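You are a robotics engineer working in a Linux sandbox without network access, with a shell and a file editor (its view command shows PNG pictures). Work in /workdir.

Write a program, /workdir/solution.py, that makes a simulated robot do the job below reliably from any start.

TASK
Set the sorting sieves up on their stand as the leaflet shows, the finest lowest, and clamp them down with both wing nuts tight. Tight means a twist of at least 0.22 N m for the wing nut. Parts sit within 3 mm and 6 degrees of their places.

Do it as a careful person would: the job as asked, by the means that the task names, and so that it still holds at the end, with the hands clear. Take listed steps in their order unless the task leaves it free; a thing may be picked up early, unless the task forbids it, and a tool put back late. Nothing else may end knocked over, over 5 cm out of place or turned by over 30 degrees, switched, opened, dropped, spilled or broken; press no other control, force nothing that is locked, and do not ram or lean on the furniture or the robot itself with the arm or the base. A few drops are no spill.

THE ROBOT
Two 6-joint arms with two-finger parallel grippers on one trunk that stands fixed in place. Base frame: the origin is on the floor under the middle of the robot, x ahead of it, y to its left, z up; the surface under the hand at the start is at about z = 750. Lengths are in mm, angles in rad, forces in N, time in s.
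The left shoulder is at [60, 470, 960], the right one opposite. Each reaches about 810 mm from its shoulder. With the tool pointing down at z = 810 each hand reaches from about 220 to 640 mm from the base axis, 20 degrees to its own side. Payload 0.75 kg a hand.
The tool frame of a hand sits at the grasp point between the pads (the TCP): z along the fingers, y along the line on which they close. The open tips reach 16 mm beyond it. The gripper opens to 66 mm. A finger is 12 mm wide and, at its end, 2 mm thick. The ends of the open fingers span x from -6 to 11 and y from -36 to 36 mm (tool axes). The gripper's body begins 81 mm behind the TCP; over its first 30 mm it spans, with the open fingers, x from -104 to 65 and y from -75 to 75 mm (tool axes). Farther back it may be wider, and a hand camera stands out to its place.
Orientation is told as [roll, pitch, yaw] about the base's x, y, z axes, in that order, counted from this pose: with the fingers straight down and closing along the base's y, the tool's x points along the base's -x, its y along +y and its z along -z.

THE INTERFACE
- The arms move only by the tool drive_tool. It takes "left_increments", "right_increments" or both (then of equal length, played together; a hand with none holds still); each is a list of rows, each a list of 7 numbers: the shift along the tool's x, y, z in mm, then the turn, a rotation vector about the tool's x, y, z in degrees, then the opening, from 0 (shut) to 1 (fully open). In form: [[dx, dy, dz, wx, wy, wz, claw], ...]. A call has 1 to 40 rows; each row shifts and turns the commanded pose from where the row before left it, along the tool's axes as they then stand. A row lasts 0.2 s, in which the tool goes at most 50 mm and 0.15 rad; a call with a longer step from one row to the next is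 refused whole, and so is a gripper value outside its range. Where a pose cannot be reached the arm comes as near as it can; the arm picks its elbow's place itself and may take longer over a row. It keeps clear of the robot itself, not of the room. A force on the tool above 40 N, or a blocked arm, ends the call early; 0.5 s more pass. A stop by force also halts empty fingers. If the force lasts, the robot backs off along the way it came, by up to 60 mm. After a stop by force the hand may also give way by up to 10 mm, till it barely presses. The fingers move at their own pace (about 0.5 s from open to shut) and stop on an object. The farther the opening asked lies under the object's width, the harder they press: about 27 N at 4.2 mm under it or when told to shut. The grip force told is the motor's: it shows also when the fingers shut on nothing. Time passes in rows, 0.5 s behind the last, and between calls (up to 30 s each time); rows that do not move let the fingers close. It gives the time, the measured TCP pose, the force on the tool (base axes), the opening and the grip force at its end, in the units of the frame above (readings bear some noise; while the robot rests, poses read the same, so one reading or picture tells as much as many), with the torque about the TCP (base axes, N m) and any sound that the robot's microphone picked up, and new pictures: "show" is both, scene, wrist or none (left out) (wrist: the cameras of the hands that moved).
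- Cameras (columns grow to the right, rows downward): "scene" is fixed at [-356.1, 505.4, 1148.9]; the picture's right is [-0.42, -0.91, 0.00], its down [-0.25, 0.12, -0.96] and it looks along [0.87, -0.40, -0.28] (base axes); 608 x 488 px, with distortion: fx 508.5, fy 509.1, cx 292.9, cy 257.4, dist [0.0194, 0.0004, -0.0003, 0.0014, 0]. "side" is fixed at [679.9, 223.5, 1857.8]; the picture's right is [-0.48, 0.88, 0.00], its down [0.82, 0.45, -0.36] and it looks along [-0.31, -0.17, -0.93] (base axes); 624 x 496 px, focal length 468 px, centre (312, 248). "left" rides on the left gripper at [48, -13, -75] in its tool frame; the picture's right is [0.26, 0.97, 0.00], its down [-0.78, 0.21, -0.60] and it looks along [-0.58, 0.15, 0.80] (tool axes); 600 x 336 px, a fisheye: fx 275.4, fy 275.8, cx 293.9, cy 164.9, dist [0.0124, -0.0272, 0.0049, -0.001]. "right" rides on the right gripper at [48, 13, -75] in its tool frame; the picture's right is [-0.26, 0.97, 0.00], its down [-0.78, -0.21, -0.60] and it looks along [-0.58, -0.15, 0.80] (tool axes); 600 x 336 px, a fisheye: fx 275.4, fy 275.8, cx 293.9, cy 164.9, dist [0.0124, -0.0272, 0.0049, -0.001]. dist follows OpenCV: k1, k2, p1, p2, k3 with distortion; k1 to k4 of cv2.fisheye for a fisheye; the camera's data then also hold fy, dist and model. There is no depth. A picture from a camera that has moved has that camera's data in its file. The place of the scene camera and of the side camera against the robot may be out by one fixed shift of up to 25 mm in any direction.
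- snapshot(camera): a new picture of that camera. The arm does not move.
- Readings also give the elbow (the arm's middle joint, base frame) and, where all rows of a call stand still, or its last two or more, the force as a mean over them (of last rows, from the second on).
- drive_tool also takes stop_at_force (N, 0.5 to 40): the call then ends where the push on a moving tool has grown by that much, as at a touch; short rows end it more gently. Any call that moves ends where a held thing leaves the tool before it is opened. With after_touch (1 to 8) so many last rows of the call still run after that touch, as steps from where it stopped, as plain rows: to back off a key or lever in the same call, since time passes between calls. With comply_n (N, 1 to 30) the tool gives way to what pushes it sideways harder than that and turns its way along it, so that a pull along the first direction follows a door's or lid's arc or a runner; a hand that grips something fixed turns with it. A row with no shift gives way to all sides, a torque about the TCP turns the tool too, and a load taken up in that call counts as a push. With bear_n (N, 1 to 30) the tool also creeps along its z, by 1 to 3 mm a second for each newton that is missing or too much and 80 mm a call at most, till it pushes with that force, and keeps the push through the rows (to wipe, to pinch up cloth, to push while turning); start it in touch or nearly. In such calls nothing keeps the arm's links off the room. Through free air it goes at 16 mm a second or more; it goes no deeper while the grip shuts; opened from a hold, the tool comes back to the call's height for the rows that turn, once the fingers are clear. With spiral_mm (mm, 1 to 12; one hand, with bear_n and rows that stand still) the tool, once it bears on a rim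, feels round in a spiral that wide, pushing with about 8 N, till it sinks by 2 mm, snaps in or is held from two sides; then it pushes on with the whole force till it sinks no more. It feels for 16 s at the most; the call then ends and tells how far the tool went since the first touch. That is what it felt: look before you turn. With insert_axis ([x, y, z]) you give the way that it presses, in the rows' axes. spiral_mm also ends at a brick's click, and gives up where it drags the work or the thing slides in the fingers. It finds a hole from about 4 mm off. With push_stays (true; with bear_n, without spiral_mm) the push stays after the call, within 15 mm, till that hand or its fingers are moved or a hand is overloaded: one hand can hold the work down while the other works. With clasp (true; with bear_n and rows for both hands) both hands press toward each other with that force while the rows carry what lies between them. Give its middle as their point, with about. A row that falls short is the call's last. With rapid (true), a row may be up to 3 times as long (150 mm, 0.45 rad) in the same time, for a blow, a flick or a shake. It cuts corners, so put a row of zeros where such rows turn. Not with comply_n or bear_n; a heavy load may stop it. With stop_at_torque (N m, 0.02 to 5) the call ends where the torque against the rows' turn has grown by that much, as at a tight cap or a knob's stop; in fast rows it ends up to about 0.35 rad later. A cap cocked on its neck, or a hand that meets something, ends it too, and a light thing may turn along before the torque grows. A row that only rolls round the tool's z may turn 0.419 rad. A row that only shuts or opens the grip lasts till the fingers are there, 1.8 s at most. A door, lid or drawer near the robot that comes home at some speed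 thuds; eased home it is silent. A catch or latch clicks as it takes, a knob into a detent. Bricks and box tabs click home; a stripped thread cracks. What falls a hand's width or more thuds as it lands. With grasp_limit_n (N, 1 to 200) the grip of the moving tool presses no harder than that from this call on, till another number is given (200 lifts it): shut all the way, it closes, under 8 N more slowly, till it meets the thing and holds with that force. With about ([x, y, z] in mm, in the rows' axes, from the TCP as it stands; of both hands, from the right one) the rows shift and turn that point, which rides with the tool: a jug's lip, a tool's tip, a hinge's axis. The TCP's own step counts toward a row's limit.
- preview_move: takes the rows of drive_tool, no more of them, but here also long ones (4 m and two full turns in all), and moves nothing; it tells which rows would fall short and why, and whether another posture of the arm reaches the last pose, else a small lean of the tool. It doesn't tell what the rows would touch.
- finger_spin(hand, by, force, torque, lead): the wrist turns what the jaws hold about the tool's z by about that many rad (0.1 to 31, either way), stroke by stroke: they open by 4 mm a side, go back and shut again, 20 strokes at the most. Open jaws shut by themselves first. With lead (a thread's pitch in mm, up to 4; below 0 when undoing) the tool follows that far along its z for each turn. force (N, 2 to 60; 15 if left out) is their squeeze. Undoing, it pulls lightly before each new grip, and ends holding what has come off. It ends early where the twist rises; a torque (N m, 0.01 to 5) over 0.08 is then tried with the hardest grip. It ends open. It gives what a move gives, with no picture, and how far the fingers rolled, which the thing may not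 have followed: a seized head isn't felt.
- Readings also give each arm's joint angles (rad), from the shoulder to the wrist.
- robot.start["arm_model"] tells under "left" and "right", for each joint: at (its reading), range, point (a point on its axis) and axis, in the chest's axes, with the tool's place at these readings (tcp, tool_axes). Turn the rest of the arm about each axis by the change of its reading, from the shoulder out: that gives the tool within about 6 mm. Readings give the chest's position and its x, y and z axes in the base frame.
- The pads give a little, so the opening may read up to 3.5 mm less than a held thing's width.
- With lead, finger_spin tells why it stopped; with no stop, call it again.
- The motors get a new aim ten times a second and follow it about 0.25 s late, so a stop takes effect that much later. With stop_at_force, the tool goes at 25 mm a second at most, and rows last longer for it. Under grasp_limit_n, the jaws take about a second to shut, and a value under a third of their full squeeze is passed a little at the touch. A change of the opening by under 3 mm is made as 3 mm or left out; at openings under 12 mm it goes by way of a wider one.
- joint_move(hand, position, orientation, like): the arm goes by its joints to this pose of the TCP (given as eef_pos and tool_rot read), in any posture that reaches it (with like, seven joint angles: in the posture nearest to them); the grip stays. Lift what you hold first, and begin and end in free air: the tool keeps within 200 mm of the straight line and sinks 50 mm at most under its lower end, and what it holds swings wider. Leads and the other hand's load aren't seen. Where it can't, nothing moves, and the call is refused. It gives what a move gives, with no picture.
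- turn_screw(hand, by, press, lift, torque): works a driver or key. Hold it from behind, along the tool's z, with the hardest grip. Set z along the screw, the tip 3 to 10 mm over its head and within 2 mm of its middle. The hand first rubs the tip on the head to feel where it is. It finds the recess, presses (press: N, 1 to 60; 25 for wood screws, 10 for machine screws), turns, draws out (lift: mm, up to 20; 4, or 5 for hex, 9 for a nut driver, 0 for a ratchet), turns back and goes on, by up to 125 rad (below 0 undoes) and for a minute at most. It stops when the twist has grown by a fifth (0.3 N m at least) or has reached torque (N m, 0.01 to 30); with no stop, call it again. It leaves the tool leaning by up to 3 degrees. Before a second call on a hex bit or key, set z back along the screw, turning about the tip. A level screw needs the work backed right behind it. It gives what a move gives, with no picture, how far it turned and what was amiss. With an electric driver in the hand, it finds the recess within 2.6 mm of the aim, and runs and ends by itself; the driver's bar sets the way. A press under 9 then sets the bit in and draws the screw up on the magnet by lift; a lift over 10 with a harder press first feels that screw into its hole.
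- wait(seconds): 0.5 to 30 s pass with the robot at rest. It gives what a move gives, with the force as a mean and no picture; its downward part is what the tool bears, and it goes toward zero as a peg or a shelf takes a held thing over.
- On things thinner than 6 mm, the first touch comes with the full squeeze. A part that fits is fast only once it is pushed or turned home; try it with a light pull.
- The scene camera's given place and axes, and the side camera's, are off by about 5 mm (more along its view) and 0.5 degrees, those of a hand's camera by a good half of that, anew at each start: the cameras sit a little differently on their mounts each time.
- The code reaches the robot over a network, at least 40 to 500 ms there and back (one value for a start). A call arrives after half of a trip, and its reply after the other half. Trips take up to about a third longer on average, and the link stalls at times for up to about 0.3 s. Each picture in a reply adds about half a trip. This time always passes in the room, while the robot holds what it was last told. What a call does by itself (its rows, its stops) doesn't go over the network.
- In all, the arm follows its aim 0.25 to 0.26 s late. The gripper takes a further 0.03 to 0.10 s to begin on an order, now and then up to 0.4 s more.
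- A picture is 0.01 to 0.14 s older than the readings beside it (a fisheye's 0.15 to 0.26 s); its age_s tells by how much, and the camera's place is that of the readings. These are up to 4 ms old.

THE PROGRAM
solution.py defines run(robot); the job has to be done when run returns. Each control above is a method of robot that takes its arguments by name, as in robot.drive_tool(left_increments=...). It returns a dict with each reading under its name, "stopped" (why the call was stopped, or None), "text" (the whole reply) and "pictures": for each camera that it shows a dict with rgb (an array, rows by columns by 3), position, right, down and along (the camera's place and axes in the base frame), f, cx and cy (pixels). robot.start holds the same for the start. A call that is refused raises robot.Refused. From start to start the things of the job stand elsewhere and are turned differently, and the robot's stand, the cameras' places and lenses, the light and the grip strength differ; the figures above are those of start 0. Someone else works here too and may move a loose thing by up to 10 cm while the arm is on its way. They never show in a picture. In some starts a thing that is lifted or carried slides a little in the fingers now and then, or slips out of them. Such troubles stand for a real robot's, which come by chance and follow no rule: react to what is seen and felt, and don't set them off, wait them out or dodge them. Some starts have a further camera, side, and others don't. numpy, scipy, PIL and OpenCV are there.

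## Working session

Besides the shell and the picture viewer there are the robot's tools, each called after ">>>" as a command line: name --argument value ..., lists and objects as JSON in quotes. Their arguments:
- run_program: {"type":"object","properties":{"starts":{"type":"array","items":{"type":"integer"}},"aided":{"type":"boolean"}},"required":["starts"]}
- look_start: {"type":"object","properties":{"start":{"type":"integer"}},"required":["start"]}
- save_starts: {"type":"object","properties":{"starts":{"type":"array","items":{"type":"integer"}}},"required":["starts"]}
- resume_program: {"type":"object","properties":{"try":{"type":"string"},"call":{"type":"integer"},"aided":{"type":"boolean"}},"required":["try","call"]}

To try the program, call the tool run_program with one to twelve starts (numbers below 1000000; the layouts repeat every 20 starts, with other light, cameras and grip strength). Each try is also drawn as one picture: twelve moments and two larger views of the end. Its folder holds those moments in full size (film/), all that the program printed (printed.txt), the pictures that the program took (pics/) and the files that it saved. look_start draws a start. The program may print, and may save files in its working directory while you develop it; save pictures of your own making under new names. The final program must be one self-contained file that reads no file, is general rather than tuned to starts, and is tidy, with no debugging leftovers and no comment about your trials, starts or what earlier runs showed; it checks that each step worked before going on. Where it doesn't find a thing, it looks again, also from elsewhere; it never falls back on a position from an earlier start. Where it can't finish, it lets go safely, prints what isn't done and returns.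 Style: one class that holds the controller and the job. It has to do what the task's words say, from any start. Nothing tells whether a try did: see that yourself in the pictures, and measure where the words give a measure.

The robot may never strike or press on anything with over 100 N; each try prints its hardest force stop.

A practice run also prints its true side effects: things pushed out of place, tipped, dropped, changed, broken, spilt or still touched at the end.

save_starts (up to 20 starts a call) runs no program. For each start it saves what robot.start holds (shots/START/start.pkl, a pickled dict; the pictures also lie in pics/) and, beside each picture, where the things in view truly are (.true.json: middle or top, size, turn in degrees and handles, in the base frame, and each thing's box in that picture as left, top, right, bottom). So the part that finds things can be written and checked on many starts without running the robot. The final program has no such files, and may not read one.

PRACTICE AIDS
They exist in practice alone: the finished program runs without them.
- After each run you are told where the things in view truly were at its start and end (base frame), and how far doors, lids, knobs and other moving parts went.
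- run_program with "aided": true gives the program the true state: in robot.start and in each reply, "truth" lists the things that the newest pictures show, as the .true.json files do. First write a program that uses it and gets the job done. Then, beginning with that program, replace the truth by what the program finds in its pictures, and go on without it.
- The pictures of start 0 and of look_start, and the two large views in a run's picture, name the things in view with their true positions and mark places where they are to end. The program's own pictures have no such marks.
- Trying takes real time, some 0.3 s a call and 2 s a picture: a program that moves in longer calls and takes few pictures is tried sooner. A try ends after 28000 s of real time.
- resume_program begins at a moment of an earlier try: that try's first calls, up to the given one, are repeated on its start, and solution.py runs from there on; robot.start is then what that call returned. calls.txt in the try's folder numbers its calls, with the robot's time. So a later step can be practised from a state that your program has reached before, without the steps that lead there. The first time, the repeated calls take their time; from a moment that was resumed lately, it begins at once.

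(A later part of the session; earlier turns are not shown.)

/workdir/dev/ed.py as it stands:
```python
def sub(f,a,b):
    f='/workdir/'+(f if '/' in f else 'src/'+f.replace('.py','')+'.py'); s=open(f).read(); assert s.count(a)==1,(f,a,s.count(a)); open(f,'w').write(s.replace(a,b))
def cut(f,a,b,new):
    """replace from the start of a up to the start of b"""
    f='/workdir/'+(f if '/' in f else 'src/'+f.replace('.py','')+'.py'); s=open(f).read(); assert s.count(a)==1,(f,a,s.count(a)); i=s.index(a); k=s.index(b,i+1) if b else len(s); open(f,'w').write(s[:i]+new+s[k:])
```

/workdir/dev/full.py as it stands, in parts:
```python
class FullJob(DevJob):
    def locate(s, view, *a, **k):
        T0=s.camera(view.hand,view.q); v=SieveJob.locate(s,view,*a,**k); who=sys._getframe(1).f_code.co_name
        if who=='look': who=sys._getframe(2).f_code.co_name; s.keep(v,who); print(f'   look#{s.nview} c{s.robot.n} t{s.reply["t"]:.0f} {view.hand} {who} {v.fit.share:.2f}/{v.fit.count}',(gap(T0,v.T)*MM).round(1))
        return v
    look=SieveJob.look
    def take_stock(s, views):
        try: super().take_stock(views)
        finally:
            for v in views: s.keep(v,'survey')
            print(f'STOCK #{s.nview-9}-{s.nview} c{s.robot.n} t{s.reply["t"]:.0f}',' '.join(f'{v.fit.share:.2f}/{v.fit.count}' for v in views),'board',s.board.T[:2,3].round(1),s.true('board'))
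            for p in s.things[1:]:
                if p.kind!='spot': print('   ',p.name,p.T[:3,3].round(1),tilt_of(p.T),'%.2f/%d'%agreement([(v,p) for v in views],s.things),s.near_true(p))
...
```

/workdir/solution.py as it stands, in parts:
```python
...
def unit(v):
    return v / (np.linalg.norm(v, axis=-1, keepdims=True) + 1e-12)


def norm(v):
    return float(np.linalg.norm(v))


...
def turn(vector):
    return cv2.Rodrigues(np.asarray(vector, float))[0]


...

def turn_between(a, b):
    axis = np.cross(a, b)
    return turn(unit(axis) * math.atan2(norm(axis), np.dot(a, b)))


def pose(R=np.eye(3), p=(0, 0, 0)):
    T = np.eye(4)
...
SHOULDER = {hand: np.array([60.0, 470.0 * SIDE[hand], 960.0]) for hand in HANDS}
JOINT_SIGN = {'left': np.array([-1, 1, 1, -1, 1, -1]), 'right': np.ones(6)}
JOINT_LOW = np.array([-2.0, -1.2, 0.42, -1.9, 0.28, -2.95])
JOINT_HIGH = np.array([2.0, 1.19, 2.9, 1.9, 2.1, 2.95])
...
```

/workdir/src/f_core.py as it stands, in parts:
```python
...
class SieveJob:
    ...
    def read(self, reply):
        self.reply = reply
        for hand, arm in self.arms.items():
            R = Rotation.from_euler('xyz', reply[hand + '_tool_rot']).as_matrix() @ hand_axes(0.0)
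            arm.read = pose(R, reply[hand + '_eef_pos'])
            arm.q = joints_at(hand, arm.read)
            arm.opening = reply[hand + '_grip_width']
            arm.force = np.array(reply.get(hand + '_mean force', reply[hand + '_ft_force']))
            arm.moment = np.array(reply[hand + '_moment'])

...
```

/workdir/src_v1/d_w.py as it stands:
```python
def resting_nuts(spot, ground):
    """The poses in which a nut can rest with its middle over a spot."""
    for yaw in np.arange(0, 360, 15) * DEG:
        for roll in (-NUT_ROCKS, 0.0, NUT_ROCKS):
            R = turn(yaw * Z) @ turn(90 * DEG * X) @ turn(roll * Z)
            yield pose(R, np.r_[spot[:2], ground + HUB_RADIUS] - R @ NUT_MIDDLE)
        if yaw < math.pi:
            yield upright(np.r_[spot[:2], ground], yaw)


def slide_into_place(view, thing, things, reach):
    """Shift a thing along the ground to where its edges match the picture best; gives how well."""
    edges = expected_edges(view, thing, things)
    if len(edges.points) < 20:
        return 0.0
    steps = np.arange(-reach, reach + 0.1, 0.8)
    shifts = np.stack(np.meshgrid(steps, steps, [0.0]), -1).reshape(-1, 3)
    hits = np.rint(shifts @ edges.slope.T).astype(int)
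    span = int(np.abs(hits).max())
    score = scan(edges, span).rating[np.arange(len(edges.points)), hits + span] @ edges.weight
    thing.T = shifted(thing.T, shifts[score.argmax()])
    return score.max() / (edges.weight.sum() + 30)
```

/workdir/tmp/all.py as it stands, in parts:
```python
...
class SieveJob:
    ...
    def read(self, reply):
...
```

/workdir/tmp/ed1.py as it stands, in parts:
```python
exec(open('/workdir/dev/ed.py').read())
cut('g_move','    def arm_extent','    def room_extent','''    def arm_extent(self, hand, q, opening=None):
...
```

```bash
cd /workdir; cat src/d_vision.py src/d_w.py
```

```text
# ---------------------------------------------------------------- pictures

# Each paint as seen beside the board's wood: a stretch in the plane of log(red / green) and
# log(blue / green), its width, and the range of log brightness.
PAINTS = {
    'wood': ((0.04, -0.12), (-0.09, 0.09), 0.07, (-0.7, 0.7)),
    'slate': ((-0.2, 0.2), (-0.36, 0.37), 0.08, (-4.0, 0.25)),
    'grey': ((-0.14, 0.12), (-0.31, 0.31), 0.07, (-0.7, 1.5)),
    'white': ((-0.13, 0.11), (-0.26, 0.26), 0.07, (-0.3, 1.5)),
    'green': ((-0.5, -0.12), (-1.7, -0.3), 0.17, (-2.0, 1.0)),
    'yellow': ((-0.1, -0.38), (0.15, -1.9), 0.14, (-2.0, 1.0)),
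    'blue': ((-0.45, 0.58), (-1.4, 1.05), 0.13, (-2.0, 1.0)),
    'black': ((-0.2, 0.2), (-0.3, 0.3), 0.3, (-4.0, -0.3)),
    'red': ((0.35, 0.17), (1.3, 0.0), 0.16, (-2.0, 1.0)),
}
STRONG_PAINTS = ('wood', 'slate', 'green', 'yellow', 'blue', 'red')
USUAL_WOOD = np.array([160.0, 128.0, 95.0])
EDGE_GAMMA = 1.6


def new_view(shot, T, wood):
    return Record(rgb=np.asarray(shot['rgb'], np.float32), focal=np.array([shot['f'], shot['fy']]),
                  centre=np.array([shot['cx'], shot['cy']]), dist=np.array(shot['dist']), T=T, wood=wood, hands=[])


def tint(rgb, wood):
    """Two chroma values and the brightness of colours, all as logarithms relative to the wood."""
    rel = np.log(rgb + 10.0) - np.log(wood + 10.0)
    return np.stack([rel[..., 0] - rel[..., 1], rel[..., 2] - rel[..., 1]], -1), rel.mean(-1)


def looks_like(paint, rgb, wood):
    a, b, width, (dark, bright) = (np.array(v) for v in PAINTS[paint])
    chroma, light = tint(rgb, wood)
    along = np.clip((chroma - a) @ (b - a) / ((b - a) @ (b - a)), 0, 1)
    off = np.linalg.norm(chroma - a - along[..., None] * (b - a), axis=-1) / width
    if paint == 'slate':
        off *= np.clip(2.0 + 2.5 * light, 0, 1)
    return np.exp(-0.5 * (off ** 2 + ((light - np.clip(light, dark, bright)) / 0.15) ** 2))


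def lens_angle(view, angle):
    return angle * np.polyval([*view.dist[::-1], 1.0], np.minimum(angle, 1.4) ** 2)


def project(view, points):
    local = (points - view.T[:3, 3]) @ view.T[:3, :3]
    off_axis = np.hypot(local[..., 0], local[..., 1]) + 1e-9
    scale = lens_angle(view, np.arctan2(off_axis, local[..., 2])) / off_axis
    return local[..., :2] * scale[..., None] * view.focal + view.centre


def in_frame(view, pixels, border=4):
    rows, columns = view.rgb.shape[:2]
    return ((pixels > border).all(-1) & (pixels < [columns - 1 - border, rows - 1 - border]).all(-1)
            & (np.linalg.norm(pixels - view.centre, axis=-1) < columns / 2 - 4 - border))


def sample(view, pixels):
    pixels = pixels.astype(np.float32)
    return cv2.remap(view.rgb, pixels[..., 0], pixels[..., 1], cv2.INTER_LINEAR,
                     borderMode=cv2.BORDER_REPLICATE)


def in_sight(view, points, things):
    """Which points lie in the picture, hidden neither by a hand nor by one of the things."""
    eye = view.T[:3, 3]
    seen = in_frame(view, project(view, points))
    rays = unit(points - eye)
    hands = [(pieces, view.T @ T, grown) for pieces, T, grown in view.hands]
    for pieces, T, grown in hands + [(t.pieces, t.T, -0.3) for t in things]:
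        for piece in pieces:
            if not piece.hollow:
                miss = np.linalg.norm(np.cross(rays, carry(T, piece.middle) - eye), axis=1)
                near = seen & (miss < piece.size + 2 * abs(grown))
                if near.any():
                    seen[near] = ~hides(piece, T, eye, points[near], grown)
    return seen


def expected_edges(view, thing, things):
    """The thing's edge points in sight, where they fall and how they shift across the edge."""
    eye = view.T[:3, 3]
    parts = [edges_seen(piece, carry(inverse(thing.T), eye)) for piece in thing.pieces]
    paint = np.concatenate([[piece.paint] * len(part[0]) for piece, part in zip(thing.pieces, parts)])
    points, out, outline = (np.concatenate(column) for column in zip(*parts))
    points, out = carry(thing.T, points), out @ thing.T[:3, :3].T
    seen = in_sight(view, points, things)
    points, out = points[seen], out[seen]
    pixels = project(view, points)
    flow = np.stack([project(view, points + 0.01 * axis) - pixels for axis in (X, Y, Z)], 2) / 0.01
    along = unit(np.einsum('nij,nj->ni', flow, np.cross(out, points - eye)))
    across = along[:, ::-1] * [1, -1]
    across *= np.sign((np.einsum('nij,nj->ni', flow, out) * across).sum(1))[:, None]
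    return Record(view=view, thing=thing, points=points, pixels=pixels, along=along, across=across,
                  slope=np.einsum('ni,nij->nj', across, flow), outline=outline[seen], paint=paint[seen],
                  weight=np.where(outline[seen], 1.0, 0.35))


def scan(edges, reach):
    """Rate each pixel within reach across the expected edges as the true edge."""
    edges.steps = np.arange(-reach, reach + 1)
    lines = edges.pixels[:, None] + edges.across[:, None] * np.arange(-reach - 2, reach + 3)[:, None]
    colours = sum(sample(edges.view, lines + side * edges.along[:, None]) for side in (-1, 0, 1)) / 3

    def contrast(values):
        change = (values[:, 3:-1] - values[:, 1:-3]) / 2
        grey = change.mean(2, keepdims=True)
        return np.sqrt(grey[..., 0] ** 2 + 3 * ((change - grey) ** 2).sum(2))

    strength = contrast(colours)
    edges.sharp = contrast((colours / 255) ** EDGE_GAMMA)
    edges.rating = strength ** 2 / (strength ** 2 + 30) * (0.6 + 0.4 * strength / (strength + 25))
    for paint in set(edges.paint) & set(PAINTS):
        rows = edges.paint == paint
        like = looks_like(paint, colours[rows], edges.view.wood)
        edges.rating[rows] *= 0.1 + 0.9 * like[:, :-4]
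        if paint in STRONG_PAINTS:
            edges.rating[rows] *= np.where(edges.outline[rows, None], 1 - 0.7 * like[:, 4:], 0.1 + 0.9 * like[:, 4:])
    return edges


def nearest_edge(edges, sigma):
    """For each scanned point, the offset of the likeliest edge and the trust in it."""
    sharp, rows = edges.sharp, np.arange(len(edges.points))
    peaks = (sharp[:, 1:-1] >= sharp[:, :-2]) & (sharp[:, 1:-1] > sharp[:, 2:])
    score = peaks * edges.rating[:, 1:-1] * np.exp(-0.5 * (edges.steps[1:-1] / sigma) ** 2)
    best = score.argmax(1) + 1
    before, at, after = (sharp[rows, best + k] for k in (-1, 0, 1))
    offset = edges.steps[best] + np.clip(0.5 * (before - after) / (before - 2 * at + after - 1e-9), -0.5, 0.5)
    return offset, edges.rating[rows, best] * (score.max(1) > 0)


def edge_jacobian(edges, movers):
    """How far each edge point moves across its edge with the twists of the movers (views, things)."""
    J = np.zeros((len(edges.points), 6 * len(movers)))
    for k, mover in enumerate(movers):
        if mover is edges.view or mover is edges.thing:
            moment = np.cross(edges.points - mover.T[:3, 3], edges.slope)
            J[:, 6 * k:6 * k + 6] = np.c_[edges.slope, moment] * (1 if mover is edges.thing else -1)
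    return J


def all_edges(pairs, things):
    found = (expected_edges(view, thing, things) for view, thing in pairs)
    return [edges for edges in found if len(edges.points)]


def search_pose(mover, cov, pairs, things, seed):
    """Move one view or thing, by a narrowing random search, to where outlines match best."""
    rng, start, weight = np.random.default_rng(seed), mover.T, np.linalg.inv(cov)
    for share in (1.0, 0.25):
        found = all_edges(pairs, things)
        if not found:
            return
        telling = np.concatenate([e.outline & (e.paint != 'steel') | (e.thing is mover) for e in found])
        J = np.vstack([edge_jacobian(e, [mover]) for e in found])[telling]
        if len(J) < 12:
            return
        mean, scatter = np.zeros(6), cov * (1.5 * share) ** 2
        blur = float(np.median(np.sqrt((J @ scatter * J).sum(1))))
        reach = int(np.clip(3 * blur, 6, 50))
        rating = np.vstack([scan(e, reach).rating for e in found])[telling]
        rating[:, [0, -1]] = 0
        for _ in range(8):
            if blur < 0.9:
                break
            width = max(1.0, 0.4 * blur)
            soft = np.tanh(gaussian_filter1d(rating, width, axis=1, mode='constant') * width)
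            tries = rng.multivariate_normal(mean, scatter, 500, check_valid='ignore')
            hits = np.clip(np.rint(tries @ J.T).astype(int) + reach, 0, 2 * reach)
            total = tries + gap(start, mover.T)
            score = soft[np.arange(len(J)), hits].sum(1) - 0.7 * (total @ weight * total).sum(1)
            best = tries[np.argsort(-score)[:40]]
            mean, scatter = best.mean(0), 1.2 * np.cov(best.T)
            blur = float(np.median(np.sqrt((J @ scatter * J).sum(1))))
        mover.T = nudged(mover.T, mean)


def refine_poses(movers, priors, cov, pairs, things, sigmas=(2.5, 1.6, 1.1, 0.8, 0.8)):
    """Fit the movers together to the nearest edges; gives their covariance afterwards."""
    weight = information = np.linalg.inv(cov)
    for sigma in sigmas:
        found = [scan(e, 8) for e in all_edges(pairs, things)]
        if not found:
            break
        offset, trust = (np.concatenate(c) for c in zip(*(nearest_edge(e, 1.5 * sigma) for e in found)))
        trust = trust * np.concatenate([e.weight for e in found])
        J = np.vstack([edge_jacobian(e, movers) for e in found])
        away = np.concatenate([gap(prior, mover.T) for prior, mover in zip(priors, movers)])
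        step = np.zeros(len(away))
        for _ in range(4):
            w = trust / (1 + ((offset - J @ step) / sigma) ** 2) ** 2
            information = J.T @ (J * w[:, None]) + weight
            step = np.linalg.solve(information, J.T @ (w * offset) - weight @ away)
        for mover, twist in zip(movers, step.reshape(-1, 6)):
            mover.T = nudged(mover.T, twist)
    return np.linalg.inv(information)


def agreement(pairs, things):
    """The share of the edges that the pictures confirm, and how many points of them were in sight."""
    confirmed = count = 0
    for edges in all_edges(pairs, things):
        offset, trust = nearest_edge(scan(edges, 4), 1.2)
        confirmed += edges.weight @ (np.minimum(2 * trust, 1) * np.exp(-(offset / 1.5) ** 4))
        count += edges.weight.sum()
    return confirmed / max(count, 10), round(count)


def fit_pose(mover, cov, pairs, things, searches=1):
    """Fit one view or thing, from where it is and after wider searches, and keep the best fit."""
    prior, fits = mover.T, []
    for seed in range(searches + 1):
        mover.T = prior
        if seed:
            search_pose(mover, cov, pairs, things, seed)
        after = refine_poses([mover], [prior], cov, pairs, things)
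        (share, count), away = agreement(pairs, things), gap(prior, mover.T)
        fits.append(Record(T=mover.T, cov=after, share=share, count=count,
                           merit=share - 0.7 * away @ np.linalg.solve(cov, away) / max(count, 30)))
    best = max(fits, key=lambda fit: fit.merit)
    mover.T = best.T
    return best


LIKELY, SURE = 0.42, 0.6


def belief(fit):
    """A fit's share of confirmed edges, counting for less where few were in sight."""
    return fit.share * fit.count / (fit.count + 30)


def ground_grid(T, xs, ys, height):
    """Points over a grid in the level frame T, at this height."""
    grid = carry(T, np.stack([*np.meshgrid(xs, ys, indexing='ij'), np.zeros((len(xs), len(ys)))], -1))
    grid[..., 2] = height
    return grid


def overhead(view, grid, things):
    """The picture laid out on the grid, and where it shows the grid."""
    coarse = grid[::3, ::3]
    seen = in_sight(view, coarse.reshape(-1, 3), things).reshape(coarse.shape[:2])
    seen = cv2.erode(seen.astype(np.uint8), np.ones((2, 2), np.uint8), anchor=(0, 0))
    seen = seen.repeat(3, 0).repeat(3, 1)[:grid.shape[0], :grid.shape[1]]
    return sample(view, project(view, grid)), seen > 0


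def resting(pieces, R, spot, ground, middle=(0, 0, 0)):
    """The pose of a part with these axes that touches the ground with its middle over a spot."""
    T = pose(R, np.r_[spot[:2], 0] - R @ middle)
    return shifted(T, (ground - lowest(pieces, T)) * Z)


def resting_nuts(spot, ground):
    """The poses in which a nut can rest over a spot."""
    for yaw in np.arange(0, 360, 15) * DEG:
        for tip, rock in ((0, -NUT_ROCKS), (0, 0), (0, NUT_ROCKS), (NUT_TIPS, 0), (-90 * DEG, 0)):
            if tip >= 0 or yaw < math.pi:
                yield resting(NUT, turn(yaw * Z) @ turn((90 * DEG + tip) * X) @ turn(rock * Z), spot, ground, NUT_MIDDLE)


def slide_into_place(view, thing, things, reach):
    """Shift a thing along the ground to where its edges match the picture best; gives how well."""
    edges = expected_edges(view, thing, things)
    if len(edges.points) < 20:
        return 0.0
    steps = np.arange(-reach, reach + 0.1, 0.8)
    shifts = np.stack(np.meshgrid(steps, steps, [0.0]), -1).reshape(-1, 3)
    hits = np.rint(shifts @ edges.slope.T).astype(int)
    widest = int(np.abs(hits).max())
    score = scan(edges, widest).rating[np.arange(len(edges.points)), hits + widest] @ edges.weight
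    thing.T = shifted(thing.T, shifts[score.argmax()])
    return score.max() / (edges.weight.sum() + 30)


def best_fit(thing, poses, views, things, reach, count):
    """Slide a thing into place in the first view from each of the poses, and fit the best few to all views."""
    tried, fits = [], []
    for thing.T in poses:
        tried.append((slide_into_place(views[0], thing, things, reach), thing.T))
    for _, thing.T in sorted(tried, key=lambda one: -one[0])[:count]:
        fits.append(fit_pose(thing, doubt_at_rest(thing, 1.3), [(view, thing) for view in views], things, 0))
    return max(fits, key=belief)


def peaks(score, count, apart):
    """The cells of the highest peaks, at least so many cells apart."""
    score, cells = score.copy(), np.indices(score.shape)
    for _ in range(count):
        peak = np.unravel_index(score.argmax(), score.shape)
        score[np.hypot(cells[0] - peak[0], cells[1] - peak[1]) < apart] = -np.inf
        yield peak


def outline_score(values, weights, piece, yaw, step, breadth=1):
    """How much more the values are just inside a piece's outline than outside, for each cell as its middle."""
    def mean_over(low, high):
        kernel = ((depth > breadth * low) & (depth < breadth * high)).astype(np.float32)
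        total, weight = (cv2.filter2D(layer.astype(np.float32), -1, kernel, borderType=cv2.BORDER_CONSTANT)
                         for layer in (values, weights))
        return total / (weight + 0.2 * kernel.sum())

    cells = int(piece.size / step) + 6 * breadth
    offsets = np.arange(-cells, cells + 1) * step
    points = ground_grid(upright((0, 0, 0), -yaw), offsets, offsets, 0)[..., :2]
    if piece.radius:
        depth = piece.radius - np.linalg.norm(points, axis=-1)
    else:
        depth = (piece.corners.max(0)[:2] - np.abs(points)).min(-1)
    return mean_over(0, 9 if piece.radius else 25) - mean_over(-22, -5)


def woodiness(rgb, seen):
    """How much lighter and yellower than most of the seen ones each colour is, whatever the colour cast."""
    level = np.log(rgb + 10.0) @ [0.0, 2.5, -1.5]
    return np.tanh(2 * (level - np.median(level[seen])))


def local_mean(values, weights, blur):
    return cv2.GaussianBlur(values, (0, 0), blur) / (cv2.GaussianBlur(weights, (0, 0), blur) + 1e-3)


def oddness(rgb, wood, zone):
    """How much each cell in a zone of a laid-out picture differs, in hue or by being brighter, from those round it."""
    layers, weights = np.dstack(tint(rgb, wood)), np.dstack([zone] * 3).astype(float)
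    for _ in range(2):
        off = layers - local_mean(layers * weights, weights, 10)
        odd = np.tanh(4 * np.linalg.norm(off[..., :2], axis=-1) + np.abs(off[..., 2]) + np.maximum(off[..., 2], 0)) ** 2
        weights *= 1.1 - odd[..., None]
    return odd * zone
```

```bash
cd /workdir; cat src/*.py > tmp/all.py; python3 - <<'E'
import ast,re,collections
src=open('/workdir/tmp/all.py').read(); t=ast.parse(src)
loads=collections.Counter(n.id for n in ast.walk(t) if isinstance(n,ast.Name) and isinstance(n.ctx,ast.Load))
attrs=collections.Counter(n.attr for n in ast.walk(t) if isinstance(n,ast.Attribute) and isinstance(n.ctx,ast.Load))
for n in ast.walk(t):
    if isinstance(n,ast.FunctionDef):
        if not loads[n.name] and not attrs[n.name]: print('def',n.name)
        used={m.id for m in ast.walk(n) if isinstance(m,ast.Name) and isinstance(m.ctx,ast.Load)}
        for m in ast.walk(n):
            nm=m.id if isinstance(m,ast.Name) and isinstance(m.ctx,ast.Store) else m.arg if isinstance(m,ast.arg) else None
            if nm and nm not in used and nm not in('_','self'): print('local',n.name,nm)
    if isinstance(n,ast.Attribute) and isinstance(n.ctx,ast.Store) and not attrs[n.attr]: print('attr',n.attr)
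for n in t.body:
    if isinstance(n,ast.Assign):
        for m in ast.walk(n.targets[0]):
            if isinstance(m,ast.Name) and not loads[m.id]: print('const',m.id)
print('maxlen',max(map(len,src.splitlines())),'lines',len(src.splitlines()), 'triple blanks',len(re.findall(r'\n\n\n\n',src)), 'in-class double blanks', re.findall(r'\n\n\n    (\S.*)',src))
print(re.findall(r'open\(|pickle|truth|import os',src))
E
grep -n "JOINT_SIGN\|arm.force" dev/*.py src/*.py | cut -c1-80 | head
```

```text
def turn_between
def run
def __init__
attr force
const JOINT_SIGN
maxlen 137 lines 1983 triple blanks 0 in-class double blanks ['# ------------------------------------------------------------ finding ways']
['open(', 'open(', 'open(']
dev/e5.py:6:        L.append(dict(h=h,tag=tag[0],q0=q0,want=path[-1],q=a.q,aim=j
dev/fit0.py:86:            f.i=i; f.h=h; f.q=np.array(l['read'][h+'_joint angles
dev/harness.py:25:        pickle.dump(dict(hand=hand,q0=q0,aim0=aim0,path=np.arr
src/a_geom.py:115:JOINT_SIGN = {'left': np.array([-1, 1, 1, -1, 1, -1]), 'right'
src/f_core.py:31:            arm.force = np.array(reply.get(hand + '_mean force'
```

```bash
cd /workdir; python3 - <<'E'
exec(open('/workdir/dev/ed.py').read())
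sub('a_geom','''def turn_between(a, b):
    axis = np.cross(a, b)
    return turn(unit(axis) * math.atan2(norm(axis), np.dot(a, b)))


''','')
sub('a_geom','''JOINT_SIGN = {'left': np.array([-1, 1, 1, -1, 1, -1]), 'right': np.ones(6)}
''','')
sub('f_core','''            arm.force = np.array(reply.get(hand + '_mean force', reply[hand + '_ft_force']))
''','')
s=open('src/f_core.py').read().rstrip('\n')+'\n'; open('src/f_core.py','w').write(s)
s=open('src/g_move.py').read(); open('src/g_move.py','w').write('\n'+s.lstrip('\n'))
sub('dev/full.py','class FullJob(DevJob):\n','''class FullJob(DevJob):
    def read(s, reply):
        super().read(reply)
        for h,a in s.arms.items(): a.force=np.array(reply[h+'_ft_force'])
''')
E
grep -n "turn_between" dev/{tools,harness,full,fake,lib}.py | cut -c1-80; SEED=21 bash dev/dry.sh > tmp/dry21.txt 2>&1; grep -c DONE tmp/dry21.txt; grep -c "Setback" tmp/f1.txt tmp/f2.txt; grep -v "Done" tmp/f1.txt tmp/f2.txt | grep -v calls | cut -c1-250 | head; cat src/*.py > solution.py; python3 -c "import solution; print('ok')"; grep -c "^class" solution.py; rm -rf tmp/src_038; cp -r src tmp/src_038
```

```text
20
tmp/f1.txt:0
tmp/f2.txt:0
ok
2
```

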